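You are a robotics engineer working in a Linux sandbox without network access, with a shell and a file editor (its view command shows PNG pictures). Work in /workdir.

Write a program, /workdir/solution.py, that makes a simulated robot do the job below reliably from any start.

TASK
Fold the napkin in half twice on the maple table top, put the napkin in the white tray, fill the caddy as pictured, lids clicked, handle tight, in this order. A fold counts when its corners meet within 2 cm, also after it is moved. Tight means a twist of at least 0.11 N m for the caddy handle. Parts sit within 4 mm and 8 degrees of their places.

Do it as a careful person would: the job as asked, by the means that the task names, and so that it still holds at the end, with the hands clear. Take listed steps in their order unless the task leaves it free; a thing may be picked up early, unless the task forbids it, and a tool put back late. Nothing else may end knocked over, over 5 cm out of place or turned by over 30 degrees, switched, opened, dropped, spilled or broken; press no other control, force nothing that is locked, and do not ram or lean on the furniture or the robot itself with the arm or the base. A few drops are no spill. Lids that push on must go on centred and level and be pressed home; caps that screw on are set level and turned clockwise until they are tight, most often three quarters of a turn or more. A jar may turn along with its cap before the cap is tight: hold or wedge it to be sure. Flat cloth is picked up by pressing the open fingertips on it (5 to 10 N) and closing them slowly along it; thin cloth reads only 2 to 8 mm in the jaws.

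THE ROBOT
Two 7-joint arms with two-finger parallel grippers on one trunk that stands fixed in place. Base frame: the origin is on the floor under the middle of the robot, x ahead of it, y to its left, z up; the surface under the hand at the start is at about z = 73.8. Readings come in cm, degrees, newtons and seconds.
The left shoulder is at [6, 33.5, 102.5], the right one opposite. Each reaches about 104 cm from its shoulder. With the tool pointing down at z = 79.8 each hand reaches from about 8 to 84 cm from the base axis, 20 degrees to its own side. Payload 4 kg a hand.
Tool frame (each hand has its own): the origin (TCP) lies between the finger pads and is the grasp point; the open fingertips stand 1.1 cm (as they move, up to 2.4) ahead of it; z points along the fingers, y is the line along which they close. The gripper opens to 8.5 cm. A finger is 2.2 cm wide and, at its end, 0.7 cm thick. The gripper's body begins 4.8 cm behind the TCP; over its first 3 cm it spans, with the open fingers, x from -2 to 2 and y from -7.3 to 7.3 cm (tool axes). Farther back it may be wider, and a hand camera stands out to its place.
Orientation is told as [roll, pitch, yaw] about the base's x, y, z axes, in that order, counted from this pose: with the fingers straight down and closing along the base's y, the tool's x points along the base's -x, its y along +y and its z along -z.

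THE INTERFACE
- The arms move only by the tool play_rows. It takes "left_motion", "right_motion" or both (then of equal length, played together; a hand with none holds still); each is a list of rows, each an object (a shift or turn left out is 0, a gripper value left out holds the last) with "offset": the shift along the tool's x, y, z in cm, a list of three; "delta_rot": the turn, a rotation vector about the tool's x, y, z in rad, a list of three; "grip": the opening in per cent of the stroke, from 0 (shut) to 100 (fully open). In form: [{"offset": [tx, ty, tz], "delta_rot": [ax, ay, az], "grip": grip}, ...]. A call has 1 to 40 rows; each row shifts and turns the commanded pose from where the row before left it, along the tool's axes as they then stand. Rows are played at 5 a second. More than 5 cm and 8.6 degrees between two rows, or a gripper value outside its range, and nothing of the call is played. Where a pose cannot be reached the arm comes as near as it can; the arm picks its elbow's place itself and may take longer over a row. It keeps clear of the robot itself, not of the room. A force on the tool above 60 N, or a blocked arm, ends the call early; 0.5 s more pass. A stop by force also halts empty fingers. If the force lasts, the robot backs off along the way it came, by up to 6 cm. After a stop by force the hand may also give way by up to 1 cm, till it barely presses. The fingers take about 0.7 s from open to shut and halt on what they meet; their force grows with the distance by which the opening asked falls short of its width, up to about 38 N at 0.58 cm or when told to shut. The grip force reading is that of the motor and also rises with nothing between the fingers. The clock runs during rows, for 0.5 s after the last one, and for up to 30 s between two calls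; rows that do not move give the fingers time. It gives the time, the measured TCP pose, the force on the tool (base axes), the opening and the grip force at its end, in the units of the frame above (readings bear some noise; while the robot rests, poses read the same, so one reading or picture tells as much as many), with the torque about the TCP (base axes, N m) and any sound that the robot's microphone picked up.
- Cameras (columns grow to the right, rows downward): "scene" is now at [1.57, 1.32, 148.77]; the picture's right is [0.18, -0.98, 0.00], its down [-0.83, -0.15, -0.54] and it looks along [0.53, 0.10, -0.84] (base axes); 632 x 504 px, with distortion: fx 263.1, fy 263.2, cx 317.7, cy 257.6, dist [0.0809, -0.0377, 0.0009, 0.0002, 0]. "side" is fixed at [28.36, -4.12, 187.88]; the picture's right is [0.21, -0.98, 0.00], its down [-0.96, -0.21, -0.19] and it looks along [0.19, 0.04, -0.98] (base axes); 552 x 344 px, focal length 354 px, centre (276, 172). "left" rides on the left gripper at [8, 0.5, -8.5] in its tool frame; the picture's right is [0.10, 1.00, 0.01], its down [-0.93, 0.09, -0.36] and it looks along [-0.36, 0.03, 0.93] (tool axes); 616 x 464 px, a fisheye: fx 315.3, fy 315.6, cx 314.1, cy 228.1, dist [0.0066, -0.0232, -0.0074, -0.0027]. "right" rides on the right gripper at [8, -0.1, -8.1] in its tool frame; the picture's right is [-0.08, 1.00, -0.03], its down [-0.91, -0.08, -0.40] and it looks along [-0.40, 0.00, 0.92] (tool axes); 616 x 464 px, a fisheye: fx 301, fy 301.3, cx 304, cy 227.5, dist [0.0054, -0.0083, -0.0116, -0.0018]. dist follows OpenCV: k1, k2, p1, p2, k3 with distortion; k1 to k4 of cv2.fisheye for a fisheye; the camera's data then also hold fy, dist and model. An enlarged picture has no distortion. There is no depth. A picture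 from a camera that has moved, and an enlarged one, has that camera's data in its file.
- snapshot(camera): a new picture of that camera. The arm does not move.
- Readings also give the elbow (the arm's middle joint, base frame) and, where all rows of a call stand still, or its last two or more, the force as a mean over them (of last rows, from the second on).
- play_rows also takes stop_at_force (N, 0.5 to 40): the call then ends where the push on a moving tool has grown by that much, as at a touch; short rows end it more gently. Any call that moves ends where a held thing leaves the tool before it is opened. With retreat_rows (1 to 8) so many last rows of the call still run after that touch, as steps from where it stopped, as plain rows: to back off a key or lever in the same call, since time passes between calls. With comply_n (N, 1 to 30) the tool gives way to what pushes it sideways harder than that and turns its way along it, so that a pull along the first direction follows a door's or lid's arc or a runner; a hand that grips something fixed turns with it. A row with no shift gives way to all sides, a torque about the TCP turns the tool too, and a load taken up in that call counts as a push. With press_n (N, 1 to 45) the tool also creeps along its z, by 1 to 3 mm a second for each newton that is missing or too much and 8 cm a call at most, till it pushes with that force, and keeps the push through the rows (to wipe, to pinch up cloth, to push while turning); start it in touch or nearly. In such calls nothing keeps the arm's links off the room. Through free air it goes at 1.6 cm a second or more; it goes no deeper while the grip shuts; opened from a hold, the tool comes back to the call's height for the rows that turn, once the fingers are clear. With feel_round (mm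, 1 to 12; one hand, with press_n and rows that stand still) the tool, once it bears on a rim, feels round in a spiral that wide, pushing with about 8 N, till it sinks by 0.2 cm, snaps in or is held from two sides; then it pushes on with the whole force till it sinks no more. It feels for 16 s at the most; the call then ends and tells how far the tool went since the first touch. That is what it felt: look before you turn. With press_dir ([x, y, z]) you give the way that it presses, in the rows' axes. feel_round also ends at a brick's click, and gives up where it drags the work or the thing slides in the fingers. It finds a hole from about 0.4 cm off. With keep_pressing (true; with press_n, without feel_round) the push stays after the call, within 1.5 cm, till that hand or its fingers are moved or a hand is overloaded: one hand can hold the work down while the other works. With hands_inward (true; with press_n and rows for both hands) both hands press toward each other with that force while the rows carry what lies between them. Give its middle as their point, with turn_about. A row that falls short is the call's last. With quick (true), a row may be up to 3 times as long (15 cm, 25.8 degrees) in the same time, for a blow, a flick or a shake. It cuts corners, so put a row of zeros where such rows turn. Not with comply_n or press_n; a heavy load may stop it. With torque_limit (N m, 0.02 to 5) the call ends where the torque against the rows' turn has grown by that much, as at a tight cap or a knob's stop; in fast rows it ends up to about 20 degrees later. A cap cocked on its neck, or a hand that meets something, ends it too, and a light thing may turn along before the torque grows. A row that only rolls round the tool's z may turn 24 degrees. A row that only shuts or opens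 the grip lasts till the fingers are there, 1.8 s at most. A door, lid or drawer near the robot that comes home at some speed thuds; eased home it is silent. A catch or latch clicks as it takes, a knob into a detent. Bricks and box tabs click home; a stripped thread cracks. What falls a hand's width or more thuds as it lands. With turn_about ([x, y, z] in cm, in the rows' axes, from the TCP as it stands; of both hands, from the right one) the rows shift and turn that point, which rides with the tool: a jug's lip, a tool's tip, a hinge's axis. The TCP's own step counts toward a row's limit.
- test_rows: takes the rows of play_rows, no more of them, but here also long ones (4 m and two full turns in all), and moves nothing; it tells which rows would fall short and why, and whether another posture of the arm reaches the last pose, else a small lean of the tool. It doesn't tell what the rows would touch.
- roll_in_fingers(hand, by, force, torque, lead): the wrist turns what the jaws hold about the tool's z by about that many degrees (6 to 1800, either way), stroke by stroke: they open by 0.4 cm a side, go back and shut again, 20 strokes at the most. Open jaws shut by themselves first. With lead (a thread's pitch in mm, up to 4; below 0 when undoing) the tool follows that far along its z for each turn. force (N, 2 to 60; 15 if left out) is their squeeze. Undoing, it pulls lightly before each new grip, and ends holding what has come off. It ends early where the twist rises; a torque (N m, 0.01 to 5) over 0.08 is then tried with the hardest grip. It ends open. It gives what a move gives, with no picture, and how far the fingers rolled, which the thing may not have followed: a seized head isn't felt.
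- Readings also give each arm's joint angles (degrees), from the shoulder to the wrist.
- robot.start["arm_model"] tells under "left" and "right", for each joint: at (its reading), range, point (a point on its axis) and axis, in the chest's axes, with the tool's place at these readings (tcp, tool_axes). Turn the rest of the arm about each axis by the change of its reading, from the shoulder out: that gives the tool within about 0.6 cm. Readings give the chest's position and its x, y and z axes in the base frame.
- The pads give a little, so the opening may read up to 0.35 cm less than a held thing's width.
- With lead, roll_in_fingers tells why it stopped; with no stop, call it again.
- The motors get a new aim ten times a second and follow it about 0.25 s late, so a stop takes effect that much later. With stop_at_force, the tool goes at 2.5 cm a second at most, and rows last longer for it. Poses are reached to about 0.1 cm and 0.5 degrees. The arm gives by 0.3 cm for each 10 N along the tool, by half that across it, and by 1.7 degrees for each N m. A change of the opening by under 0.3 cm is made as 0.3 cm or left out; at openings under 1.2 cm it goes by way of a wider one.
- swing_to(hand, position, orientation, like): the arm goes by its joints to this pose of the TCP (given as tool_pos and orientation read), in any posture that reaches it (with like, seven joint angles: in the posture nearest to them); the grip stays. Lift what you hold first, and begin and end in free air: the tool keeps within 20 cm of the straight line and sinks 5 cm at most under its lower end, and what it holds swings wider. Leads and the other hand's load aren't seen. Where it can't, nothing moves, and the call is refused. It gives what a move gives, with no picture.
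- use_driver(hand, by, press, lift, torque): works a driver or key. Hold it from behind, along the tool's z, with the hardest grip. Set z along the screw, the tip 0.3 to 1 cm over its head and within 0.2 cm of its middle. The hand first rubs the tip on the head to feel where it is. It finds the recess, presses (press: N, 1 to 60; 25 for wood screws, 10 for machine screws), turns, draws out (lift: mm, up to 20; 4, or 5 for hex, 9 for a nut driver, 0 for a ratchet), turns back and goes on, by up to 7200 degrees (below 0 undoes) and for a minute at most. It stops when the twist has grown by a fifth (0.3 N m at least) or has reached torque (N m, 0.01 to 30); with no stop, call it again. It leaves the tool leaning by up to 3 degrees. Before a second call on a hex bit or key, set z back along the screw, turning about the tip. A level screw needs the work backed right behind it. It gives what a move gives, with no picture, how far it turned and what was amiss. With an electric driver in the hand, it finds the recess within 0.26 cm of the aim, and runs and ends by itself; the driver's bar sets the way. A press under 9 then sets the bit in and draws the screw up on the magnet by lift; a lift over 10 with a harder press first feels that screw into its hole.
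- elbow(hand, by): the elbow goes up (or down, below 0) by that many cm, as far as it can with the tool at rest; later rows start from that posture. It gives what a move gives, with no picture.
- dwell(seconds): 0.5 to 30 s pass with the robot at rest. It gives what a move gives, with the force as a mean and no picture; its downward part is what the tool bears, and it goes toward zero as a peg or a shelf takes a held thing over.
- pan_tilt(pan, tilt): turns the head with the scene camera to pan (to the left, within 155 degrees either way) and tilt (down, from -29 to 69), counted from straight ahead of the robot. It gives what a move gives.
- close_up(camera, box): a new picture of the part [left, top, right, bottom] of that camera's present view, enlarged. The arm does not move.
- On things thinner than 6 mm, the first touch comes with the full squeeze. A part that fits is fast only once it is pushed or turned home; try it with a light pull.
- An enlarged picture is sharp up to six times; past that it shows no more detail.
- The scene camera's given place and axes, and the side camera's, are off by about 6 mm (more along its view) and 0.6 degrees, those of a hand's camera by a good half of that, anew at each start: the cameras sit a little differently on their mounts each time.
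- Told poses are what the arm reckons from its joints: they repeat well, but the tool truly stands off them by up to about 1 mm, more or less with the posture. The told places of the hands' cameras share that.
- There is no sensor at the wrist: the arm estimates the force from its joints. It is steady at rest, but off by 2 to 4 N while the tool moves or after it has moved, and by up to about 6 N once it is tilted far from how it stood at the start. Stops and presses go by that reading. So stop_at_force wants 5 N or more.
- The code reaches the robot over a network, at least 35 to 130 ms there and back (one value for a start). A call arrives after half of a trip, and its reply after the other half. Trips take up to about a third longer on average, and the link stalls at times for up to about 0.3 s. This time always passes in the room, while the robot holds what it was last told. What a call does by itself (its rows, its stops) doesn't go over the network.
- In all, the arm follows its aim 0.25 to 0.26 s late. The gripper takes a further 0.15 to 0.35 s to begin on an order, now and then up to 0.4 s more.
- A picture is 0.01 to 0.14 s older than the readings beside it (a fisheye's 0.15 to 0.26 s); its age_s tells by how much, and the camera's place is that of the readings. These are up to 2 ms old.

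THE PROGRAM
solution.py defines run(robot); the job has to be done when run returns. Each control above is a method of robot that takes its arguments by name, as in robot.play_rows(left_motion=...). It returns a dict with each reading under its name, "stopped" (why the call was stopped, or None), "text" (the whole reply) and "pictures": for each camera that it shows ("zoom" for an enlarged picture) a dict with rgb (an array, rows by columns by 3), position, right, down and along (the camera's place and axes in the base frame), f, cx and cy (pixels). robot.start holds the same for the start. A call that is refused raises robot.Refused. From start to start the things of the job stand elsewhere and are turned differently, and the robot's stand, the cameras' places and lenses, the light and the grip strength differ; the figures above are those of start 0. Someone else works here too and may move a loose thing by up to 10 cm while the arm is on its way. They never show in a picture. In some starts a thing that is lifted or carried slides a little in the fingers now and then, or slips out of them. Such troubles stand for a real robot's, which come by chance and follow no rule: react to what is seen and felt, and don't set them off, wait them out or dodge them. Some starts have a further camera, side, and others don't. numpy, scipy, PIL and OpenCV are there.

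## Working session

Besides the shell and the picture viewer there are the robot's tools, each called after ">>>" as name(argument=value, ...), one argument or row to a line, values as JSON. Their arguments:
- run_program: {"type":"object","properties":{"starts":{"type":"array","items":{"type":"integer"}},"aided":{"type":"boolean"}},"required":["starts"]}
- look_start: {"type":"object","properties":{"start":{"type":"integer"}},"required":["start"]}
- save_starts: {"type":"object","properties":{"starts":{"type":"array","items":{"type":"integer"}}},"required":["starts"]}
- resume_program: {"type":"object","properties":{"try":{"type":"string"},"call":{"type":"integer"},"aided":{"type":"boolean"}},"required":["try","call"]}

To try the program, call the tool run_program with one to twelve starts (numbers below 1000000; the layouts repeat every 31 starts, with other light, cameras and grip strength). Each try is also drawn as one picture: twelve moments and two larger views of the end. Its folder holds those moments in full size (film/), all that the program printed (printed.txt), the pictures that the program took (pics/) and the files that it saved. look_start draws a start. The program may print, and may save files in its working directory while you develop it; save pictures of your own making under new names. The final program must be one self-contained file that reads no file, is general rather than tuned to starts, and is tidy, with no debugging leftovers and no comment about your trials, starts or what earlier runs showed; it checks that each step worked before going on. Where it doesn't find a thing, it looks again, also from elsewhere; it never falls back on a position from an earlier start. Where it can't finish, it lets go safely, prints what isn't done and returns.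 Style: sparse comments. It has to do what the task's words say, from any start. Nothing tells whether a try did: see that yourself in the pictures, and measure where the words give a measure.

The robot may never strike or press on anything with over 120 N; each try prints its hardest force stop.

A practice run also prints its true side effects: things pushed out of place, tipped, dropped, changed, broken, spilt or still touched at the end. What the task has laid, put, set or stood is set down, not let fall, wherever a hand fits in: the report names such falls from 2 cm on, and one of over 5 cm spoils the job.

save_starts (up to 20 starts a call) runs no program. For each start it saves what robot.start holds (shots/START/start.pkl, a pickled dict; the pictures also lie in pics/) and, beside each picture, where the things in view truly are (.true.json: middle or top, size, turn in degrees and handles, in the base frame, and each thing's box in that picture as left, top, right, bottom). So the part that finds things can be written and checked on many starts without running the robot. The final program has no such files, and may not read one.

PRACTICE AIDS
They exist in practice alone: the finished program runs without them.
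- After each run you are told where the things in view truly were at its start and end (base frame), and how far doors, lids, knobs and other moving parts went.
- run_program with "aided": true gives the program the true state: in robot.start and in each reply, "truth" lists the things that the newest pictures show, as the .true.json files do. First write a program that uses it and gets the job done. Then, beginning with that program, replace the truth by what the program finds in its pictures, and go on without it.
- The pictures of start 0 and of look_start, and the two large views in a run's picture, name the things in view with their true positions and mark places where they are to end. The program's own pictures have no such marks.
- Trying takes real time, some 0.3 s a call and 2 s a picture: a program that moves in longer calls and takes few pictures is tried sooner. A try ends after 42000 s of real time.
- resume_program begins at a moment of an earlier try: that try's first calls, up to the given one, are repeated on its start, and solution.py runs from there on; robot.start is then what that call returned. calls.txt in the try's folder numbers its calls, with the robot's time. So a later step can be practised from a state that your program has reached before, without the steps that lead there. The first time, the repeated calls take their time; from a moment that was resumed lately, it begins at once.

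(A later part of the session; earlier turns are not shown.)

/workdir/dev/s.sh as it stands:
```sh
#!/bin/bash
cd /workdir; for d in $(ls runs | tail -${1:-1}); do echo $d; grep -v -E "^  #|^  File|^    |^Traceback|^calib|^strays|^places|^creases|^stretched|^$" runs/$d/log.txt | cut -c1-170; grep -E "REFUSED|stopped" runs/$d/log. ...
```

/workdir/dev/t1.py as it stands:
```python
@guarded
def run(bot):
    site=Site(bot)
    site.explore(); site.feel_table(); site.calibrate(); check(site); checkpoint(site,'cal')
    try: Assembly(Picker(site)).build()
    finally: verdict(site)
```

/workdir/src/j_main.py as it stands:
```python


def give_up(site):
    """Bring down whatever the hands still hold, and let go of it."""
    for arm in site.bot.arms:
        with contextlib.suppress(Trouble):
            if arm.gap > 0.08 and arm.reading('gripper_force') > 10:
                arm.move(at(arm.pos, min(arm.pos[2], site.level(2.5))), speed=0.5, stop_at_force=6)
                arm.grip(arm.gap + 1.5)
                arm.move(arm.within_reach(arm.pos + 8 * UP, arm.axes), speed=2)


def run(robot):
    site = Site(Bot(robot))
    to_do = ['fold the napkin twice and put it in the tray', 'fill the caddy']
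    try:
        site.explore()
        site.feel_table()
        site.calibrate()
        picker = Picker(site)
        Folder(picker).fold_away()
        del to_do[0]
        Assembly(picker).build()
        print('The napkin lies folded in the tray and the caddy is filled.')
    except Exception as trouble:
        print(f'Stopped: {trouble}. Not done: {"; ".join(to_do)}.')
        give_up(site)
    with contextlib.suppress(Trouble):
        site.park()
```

```bash
cd /workdir; dev/s.sh 6
```

```text
081_start103
CHECK z 0.07 9 [0.03 9.3  0.02 0.1  0.08 0.02 0.09 0.1  0.02]
hole 0.19903882
twists [0.0, np.float64(0.22), np.float64(0.37)] [np.float64(0.39), np.float64(0.41), np.float64(0.32), np.float64(0.2), np.float64(0.24), np.float64(0.01)]
PRINT 151 stopped in row 8 (right hand): the held thing left the tool; the commanded pose is now the measured one; trying again
PRINT 153 the yellow shaker slipped out of the fingers; trying again
PRINT 180 the yellow shaker is not to be found; trying again
PRINT 207 the yellow shaker is not to be found; trying again
PRINT 234 the yellow shaker is not to be found; giving up
END caddy 0.1 1 H 0.00/7.0 S 17.10/1.8 25.21/3.0 8.89/3.0 14.99/3.0 L 32.47/0.7 18.75/0.7 17.85/0.7 7.27/0.7
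<run_path>.Trouble: the yellow shaker is not to be found
  #151 stopped in row 8 (right hand): the held thing left the tool; the commanded pose is now the measured one
PRINT 151 stopped in row 8 (right hand): the held thing left the tool; the commanded pose is now the measured 
 t353.7 
081_start108
CHECK z 0.07 9 [0.09 0.1  0.11 0.13 0.1  0.07 0.09 0.13 0.1 ]
hole 0.34216014
slid ('knob', 'wooden') (array([ 0.05, -0.09]), 0.6)
twists [0.0, np.float64(0.14), np.float64(-0.01), np.float64(0.1), np.float64(-0.05), np.float64(0.06), np.float64(-0.01), np.float64(0.13), np.float64(0.06), np.float64(
slid ('lid', 'purple') (array([-0.14,  0.05]), 0.68)
PRINT 216 the purple lid slid in the fingers; trying again
END caddy 0.2 0 H 0.00/7.0 S 0.00/3.8 0.10/3.8 0.00/3.8 0.00/3.8 L 0.00/6.8 0.10/6.8 0.00/6.8 0.00/6.8
 t451.4 
081_start115
CHECK z 0.04 9 [0.17 0.08 0.15 0.12 0.17 0.08 0.05 0.09 0.15]
hole 0.25352108
slid ('knob', 'wooden') (array([-0.07, -0.08]), 0.57)
PRINT 167 the handle is off the stud; trying again
PRINT 215 the wooden handle is not where it was seen; trying again
PRINT 265 the wooden handle is not where it was seen; trying again
PRINT 313 the wooden handle is not where it was seen; trying again
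PRINT 372 the wooden handle is not where it was seen; trying again
PRINT 420 the wooden handle is not where it was seen; trying again
PRINT 468 the wooden handle is not where it was seen; giving up
END caddy 1.8 -11 H 0.00/7.6 S 18.85/3.0 16.09/3.0 20.29/3.0 11.70/3.0 L 19.42/0.7 34.76/0.7 8.95/0.7 17.86/0.7
<run_path>.Trouble: the wooden handle is not where it was seen
 t745.3 
081_start122
CHECK z 0.06 9 [0.14 0.05 0.08 0.16 0.13 0.06 0.17 0.02 0.13]
hole 0.12190796
twists [0.0, np.float64(0.22), np.float64(0.25)] [np.float64(0.35), np.float64(0.26), np.float64(0.16), np.float64(-0.02), np.float64(0.14), np.float64(0.3)]
twists [0.0, np.float64(0.22), np.float64(0.25), np.float64(0.21)] [np.float64(0.2), np.float64(0.03), np.float64(0.12), np.float64(0.23), np.float64(0.34), np.float64(0.
twists [0.0, np.float64(0.22), np.float64(0.25), np.float64(0.21), np.float64(0.15), np.float64(0.41)] [np.float64(0.45), np.float64(0.22), np.float64(0.12), np.float64(0
twists [0.0, np.float64(0.22), np.float64(0.25), np.float64(0.21), np.float64(0.15), np.float64(0.41), np.float64(0.13), np.float64(0.21), np.float64(0.1), np.float64(0.3
slid ('lid', 'purple') (array([-0.13,  0.18]), 0.84)
PRINT 254 the purple lid slid in the fingers; trying again
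slid ('lid', 'purple') (array([-0.06,  0.07]), 0.78)
slid ('lid', 'pink') (array([-0.08,  0.1 ]), 0.77)
PRINT 284 the pink lid slid in the fingers; trying again
END caddy 0.3 -1 H 0.00/7.0 S 0.12/3.8 0.14/3.8 0.24/3.8 0.16/3.8 L 0.12/6.8 0.14/6.8 0.24/6.8 0.16/6.8
  #187 stopped in row 5 (right hand): it sank and bears again, or is held from two sides; the commanded pose i
 t497.4 
081_start123
CHECK z 0.08 9 [0.09 0.05 0.01 0.07 0.02 0.02 0.11 0.06 0.02]
hole 0.20231545
PRINT 1266 the handle is off the stud; trying again
PRINT 1316 the wooden handle is not where it was seen; trying again
PRINT 1333 the fingers met something on their way to the wooden handle; trying again
PRINT 1374 the fingers met something on their way to the wooden handle; trying again
PRINT 1415 the fingers met something on their way to the wooden handle; trying again
PRINT 1432 the fingers met something on their way to the wooden handle; trying again
PRINT 1480 the wooden handle is not where it was seen; giving up
END caddy 9.7 12 H 0.00/7.6 S 26.96/3.0 40.85/3.0 14.31/3.0 11.39/3.0 L 21.62/0.7 20.02/0.7 34.24/0.7 20.03/0.7
<run_path>.Trouble: the wooden handle is not where it was seen
 t1522.0 
081_start98
CHECK z 0.01 9 [0.06 0.08 0.08 0.05 0.03 0.04 0.07 0.02 0.06]
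hole 0.15684743
twists [0.0, np.float64(-0.1), np.float64(0.08), np.float64(-0.08), np.float64(-0.19), np.float64(0.01), np.float64(-0.19), np.float64(-0.1), np.float64(-0.08), np.float6
END caddy 0.5 -4 H 0.00/7.0 S 0.08/3.8 0.13/3.8 0.08/3.8 0.11/3.8 L 0.08/6.8 0.13/6.8 0.08/6.8 0.11/6.8
 t454.7 
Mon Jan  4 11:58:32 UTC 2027
```

```bash
cd /workdir && wc -l src/*.py dev/*.py
```

```text
   180 src/a_geom.py
   191 src/b_robot.py
   163 src/c_sight.py
   227 src/d_find.py
   324 src/e_site.py
   202 src/f_parts.py
   242 src/g_caddy.py
   138 src/h_cloth.py
   740 src/i_napkin.py
    29 src/j_main.py
    34 dev/base0.py
    12 dev/c1.py
    24 dev/c2.py
    37 dev/c3.py
    19 dev/c4.py
    26 dev/c5.py
    11 dev/calls.py
    85 dev/cloth0.py
    27 dev/d1.py
   129 dev/devlib.py
    27 dev/e1.py
    26 dev/e10.py
    15 dev/e11.py
    16 dev/e12.py
    18 dev/e13.py
    22 dev/e14.py
    19 dev/e2.py
    12 dev/e3.py
    19 dev/e4.py
    17 dev/e5.py
    17 dev/e6.py
    22 dev/e7.py
    18 dev/e8.py
    24 dev/e9.py
     7 dev/ed.py
    16 dev/fk.py
     4 dev/last.py
     7 dev/lay.py
    15 dev/lay2.py
    11 dev/lib8.py
    17 dev/mont.py
    14 dev/n1.py
    14 dev/n2.py
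    21 dev/n3.py
    12 dev/n4.py
    12 dev/n5.py
    22 dev/off.py
    19 dev/p1.py
    13 dev/p2.py
    11 dev/p3.py
    19 dev/p4.py
    12 dev/pv.py
    12 dev/q1.py
    15 dev/q2.py
    13 dev/q3.py
     6 dev/q4.py
    10 dev/q5.py
    42 dev/space.py
    22 dev/states.py
     6 dev/t1.py
     9 dev/t2.py
     7 dev/t3.py
     7 dev/t4.py
    14 dev/t5.py
    13 dev/t6.py
    23 dev/t7.py
    22 dev/t8.py
     7 dev/t9.py
     8 dev/tail.py
    18 dev/tips.py
     6 dev/truth.py
  3618 total
```

```bash
cd /workdir && cat src/g_caddy.py
```

```text
WELL_FLOOR, STUD_REST, LID_SEAT = 0.8, 3., 6.2
THREAD_PITCH, FREE_TURNS = 0.1, 5.2


class Assembly:
    """Builds the caddy: the handle, then the shakers, then their lids."""

    def __init__(self, picker):
        self.picker, self.site, self.bot, self.arm = picker, picker.site, picker.bot, picker.arm

    def relocate_caddy(self, view):
        site = self.site
        top = site.level(CADDY_HEIGHT)
        caddy = (find_caddy(view, site.caddy.xy, 12, top, within(site.caddy.xy, 2))
                 or find_caddy(view, site.caddy.xy, 22, top, site.table.in_view))
        if not caddy:
            raise Trouble('the caddy is not in view')
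        moved = norm(caddy.xy - site.caddy.xy) + abs(wrap(caddy.yaw - site.caddy.yaw)) / 12
        site.caddy = caddy
        return moved

    def bring(self, goal, skip):
        """Carry the held part over its goal in the caddy, look at both and give the pose that seats it."""
        picker = self.picker
        for _ in range(3):
            stances = picker.placings(goal(), skip=skip)
            best = int(np.argmin([stance.cost for stance in stances]))
            aside = stances[best]._replace(pos=stances[best].pos - 3 * at(unit(stances[best].axes[:2, 0]), 0))
            view = picker.hover(aside, height=7.5)
            if picker.has_slid(view):
                raise Trouble(f'the {title(picker.name)} slid in the fingers')
            if self.relocate_caddy(view) < 1.5:
                return view, lambda mark: picker.placings(mark, [ALL_ROUND[best]], skip)[0]
        raise Trouble('the caddy keeps moving')

    def feel_in(self, stance):
        self.arm.play([{}] * 5, press_n=8, feel_round=3, press_dir=(self.arm.axes.T @ -UP).tolist())
        self.arm.move(at(self.arm.pos, stance.pos[2] - 0.4), speed=0.3, stop_at_force=6)
        return self.arm.pos[2] - stance.pos[2]

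    def side_grip(self, part):
        """The grip from the knob's side with which the lying handle can be stood on its foot."""
        return self.site.stances(self.arm, at(part.xy, self.site.level(HANDLE_RADIUS + 0.3)), 1.4,
                                 *tilted([part.yaw + 180], [-50]), GRASPS['handle'].gap, [HANDLE])[0]

    def stage(self):
        """A clear place and direction for the lying handle in which the side grip is easy."""
        site = self.site
        options = []
        for depth, side in itertools.product(range(8, 34, 4), range(22, 60, 4)):
            xy = site.table.spot(depth, side)
            room = float(site.room(at(xy, site.table.z), 0., [HANDLE]))
            for turned in (-75, -50, -25, 0, 25, 50, 75) if room > 6 else ():
                part = Sighting(xy, self.arm.bearing(xy) + turned, 1., 0j)
                far = max(0, norm(xy - self.arm.shoulder[:2]) - 58)
                options.append((self.side_grip(part).cost - 2 * min(room, 11) - min(depth, 12) + far, part))
        if not options:
            raise Trouble('there is no room to stand the handle up')
        return min(options, key=lambda option: option[0])[1]

    def foot_is_ahead(self, part):
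        """Look at the end face that should be the foot: it has the screw hole."""
        site = self.site
        point = at(part.xy + 7 * way(part.yaw), site.level(8.5))
        stance = site.stance(self.arm, point, 0, *tilted([part.yaw + 180], range(-20, 21, 5)), 6.)
        view = self.picker.hover(stance, 6., 0)
        seen = self.picker.sight(view, HANDLE, part.xy, 2.5)
        if not seen:
            raise Trouble('the handle is not where it was laid')
        return has_hole(view, at(seen.xy + HANDLE_LENGTH / 2 * way(part.yaw), site.level(HANDLE_RADIUS)))

    def stand_handle(self):
        site, picker, arm = self.site, self.picker, self.arm
        stage = self.stage()
        for _ in range(3):
            picker.move(HANDLE, stage.xy, [stage.yaw])
            if self.foot_is_ahead(stage):
                break
            site.parts[HANDLE] = stage._replace(yaw=stage.yaw + 180)
        else:
            raise Trouble('the screw hole of the handle is not to be seen')
        picker.take(HANDLE, self.side_grip)
        upward = turn(at(way(picker.grip_yaw + 90), 0), 90)
        stances = picker.placings(at(stage.xy, site.level(HANDLE_LENGTH / 2)), tip=upward)
        stance = stances[np.argmin([s.cost + 0.05 * abs(wrap(spin)) for s, spin in zip(stances, ALL_ROUND)])]
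        arm.shift(4.5 * UP, speed=2)
        if arm.move(stance.pos + 2 * UP, stance.axes):
            raise Trouble('the handle slipped while it was turned up')
        picker.lower(stance, force=5)
        arm.grip(4.)
        picker.name = None
        arm.move(arm.within_reach(arm.pos - 5 * arm.axes[:, 2] + 2 * UP, arm.axes), speed=1.5)
        site.parts[UPRIGHT], site.stood_at = stage, stage.xy

    def mount_handle(self):
        site, picker = self.site, self.picker
        if UPRIGHT not in site.parts:
            self.stand_handle()
        picker.take(UPRIGHT, lambda part: picker.grips(UPRIGHT, part, tilts=[0])[0])

        def goal():
            return at(site.caddy.xy, site.level(STUD_REST + HANDLE_LENGTH))

        stance = self.bring(goal, ['caddy'])[1](goal())
        if picker.lower(stance, 2.2) > 0.25 and self.feel_in(stance) > 0.25:
            raise Trouble('the handle did not go on the stud')
        picker.name = None
        site.fitted[HANDLE] = CADDY_HEIGHT + HANDLE_LENGTH

    def roll(self, angle, step=23., sink=0., **options):
        count = int(np.ceil(abs(angle) / step)) or 1
        row = {'delta_rot': [0, 0, np.radians(angle) / count], 'offset': [0, 0, sink / count]}
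        return self.arm.play([row] * count, **options)

    def regrip_knob(self, wrist=165.):
        """Open, roll the wrist back, and shut again round the knob where the picture shows the caddy."""
        arm, site = self.arm, self.site
        arm.grip(4.4)
        self.roll(arm.joints[6] - wrist)
        self.relocate_caddy(self.bot.look(arm.name))
        arm.move(at(site.caddy.xy, site.level(11.2)), tool(yaw_and_lean(arm.axes)[0]))
        arm.grip(0)
        if arm.gap < 2.2:
            self.picker.let_go(4.6)
            del site.fitted[HANDLE]
            raise Trouble('the handle is off the stud')

    def twist(self):
        return self.arm.reading('ft_torque')[2]

    def tighten(self):
        """Turn under a light press, which keeps the caddy from turning along; true once the twist is there."""
        twists = [0.]
        while self.arm.joints[6] > -130:
            self.roll(24, 8, press_n=6)
            twists.append(self.twist())
            if twists[-1] > 0.15 and twists[-1] + twists[-2] > 0.4:
                trials = []
                for _ in range(6):
                    self.roll(3, 1.5, press_n=6)
                    trials.append(self.twist())
                log('twists', twists, trials)  # DEV
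                if np.mean(trials) > 0.22:
                    return True
        return False

    def screw_handle(self, home):
        site, arm = self.site, self.arm
        if HANDLE not in site.fitted:
            self.mount_handle()
            home[:] = [site.caddy]
            left = 360 * FREE_TURNS
            while left > 20:
                before = site.caddy.yaw
                self.regrip_knob()
                if abs(wrap(site.caddy.yaw - before)) > 15:
                    break
                angle = min(left, arm.joints[6] + 160)
                arm.play([{'offset': [0, 0, 0.1]}])
                self.roll(angle, sink=THREAD_PITCH * angle / 360)
                left -= angle
        else:
            self.picker.hover(self.picker.grips(UPRIGHT, site.caddy, CADDY_HEIGHT, [0], [HANDLE])[0], 4.6)
        for _ in range(8):
            self.regrip_knob()
            if self.tighten():
                return self.set_caddy_back(home[0])
        self.picker.let_go(4.6)
        raise Trouble('the handle does not get tight')

    def set_caddy_back(self, home):
        """Where the caddy has turned along, lift it by its handle and set it down as it stood."""
        arm, site = self.arm, self.site
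        self.regrip_knob(-60.)
        if abs(wrap(site.caddy.yaw - home.yaw)) > 10 or norm(site.caddy.xy - home.xy) > 2:
            pos, R = at(home.xy, arm.pos[2]), turn(UP, home.yaw - site.caddy.yaw) @ arm.axes
            arm.shift(0.5 * UP, speed=0.3)
            arm.move(pos + 0.5 * UP, R, speed=0.6)
            arm.move(pos - 0.3 * UP, R, speed=0.2, stop_at_force=6)
            site.caddy = home
        self.picker.let_go(4.6)

    def seat_shaker(self, colour):
        site, picker, name = self.site, self.picker, ('shaker', colour)
        picker.take(name, picker.chooser(name, site.well(colour), WELL_FLOOR))

        def goal():
            return at(site.well(colour), site.level(WELL_FLOOR + SHAKER_HEIGHT))

        stance = self.bring(goal, [])[1](goal())
        self.arm.move(at(stance.pos, self.arm.pos[2]), stance.axes)
        if picker.lower(stance, 3.) > 0.4 and self.feel_in(stance) > 0.4:
            raise Trouble(f'the {title(name)} did not go into its well')
        picker.check_hold()
        site.fitted[name] = WELL_FLOOR + SHAKER_HEIGHT
        picker.let_go()

    def set_lid(self, colour):
        site, picker, name, shaker = self.site, self.picker, ('lid', colour), ('shaker', colour)
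        picker.take(name, picker.chooser(name, site.well(colour), LID_SEAT, [shaker]))
        top = site.level(LID_SEAT + LID_HEIGHT)
        view, seat = self.bring(lambda: at(site.well(colour), top), [shaker])
        seen = picker.sight(view, shaker, site.well(colour), 0.6, site.level(site.fitted[shaker]))
        log('shaker off well', seen and seen.xy - site.well(colour)) if not seen or norm(seen.xy - site.well(colour)) > 0.2 else 0  # DEV
        stance = seat(at(seen.xy if seen else site.well(colour), top))
        self.arm.move(at(stance.pos, self.arm.pos[2]), stance.axes)
        if picker.lower(stance, 2.2, 8) > 0.3 and self.feel_in(stance) > 0.3:
            raise Trouble(f'the {title(name)} does not sit on its shaker')
        picker.check_hold()
        site.fitted[name] = LID_SEAT + LID_HEIGHT
        picker.let_go(rise=2.6)

    def press_lid(self, colour):
        """Press on the lid with the shut fingertips, harder each time, until it clicks."""
        site, arm = self.site, self.arm
        arm.grip(0)
        R = arm.axes
        pos = at(site.well(colour), site.level(LID_SEAT + LID_HEIGHT)) - tip_reach(0) * R[:, 2]
        pos += R[:, 0] * np.clip(15 * R[2, 0], -1, 1)
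        arm.move(pos + 0.4 * UP, R, speed=1.)
        heard = self.bot.clicks
        for force in (22, 34, 45):
            arm.play([{}] * 4, press_n=force, press_dir=(R.T @ -UP).tolist())
            log('press', force, arm.force, arm.gap, arm.pos - pos, self.bot.clicks) if force > 40 else 0  # DEV
            if self.bot.clicks > heard:
                break
        arm.move(pos + 6 * UP, R, speed=2.)
        return self.bot.clicks > heard

    def close_shaker(self, colour):
        heard = self.bot.clicks
        self.set_lid(colour)
        if self.bot.clicks == heard and not self.press_lid(colour):
            raise Trouble(f'the {colour} lid did not click')

    def build(self):
        self.picker.persist(self.screw_handle, [self.site.caddy], tries=7)
        for step in (self.seat_shaker, self.close_shaker):
            for colour in sorted(WELLS, key=lambda colour: -norm(self.site.well(colour) - self.arm.shoulder[:2])):
                self.picker.persist(step, colour)
```

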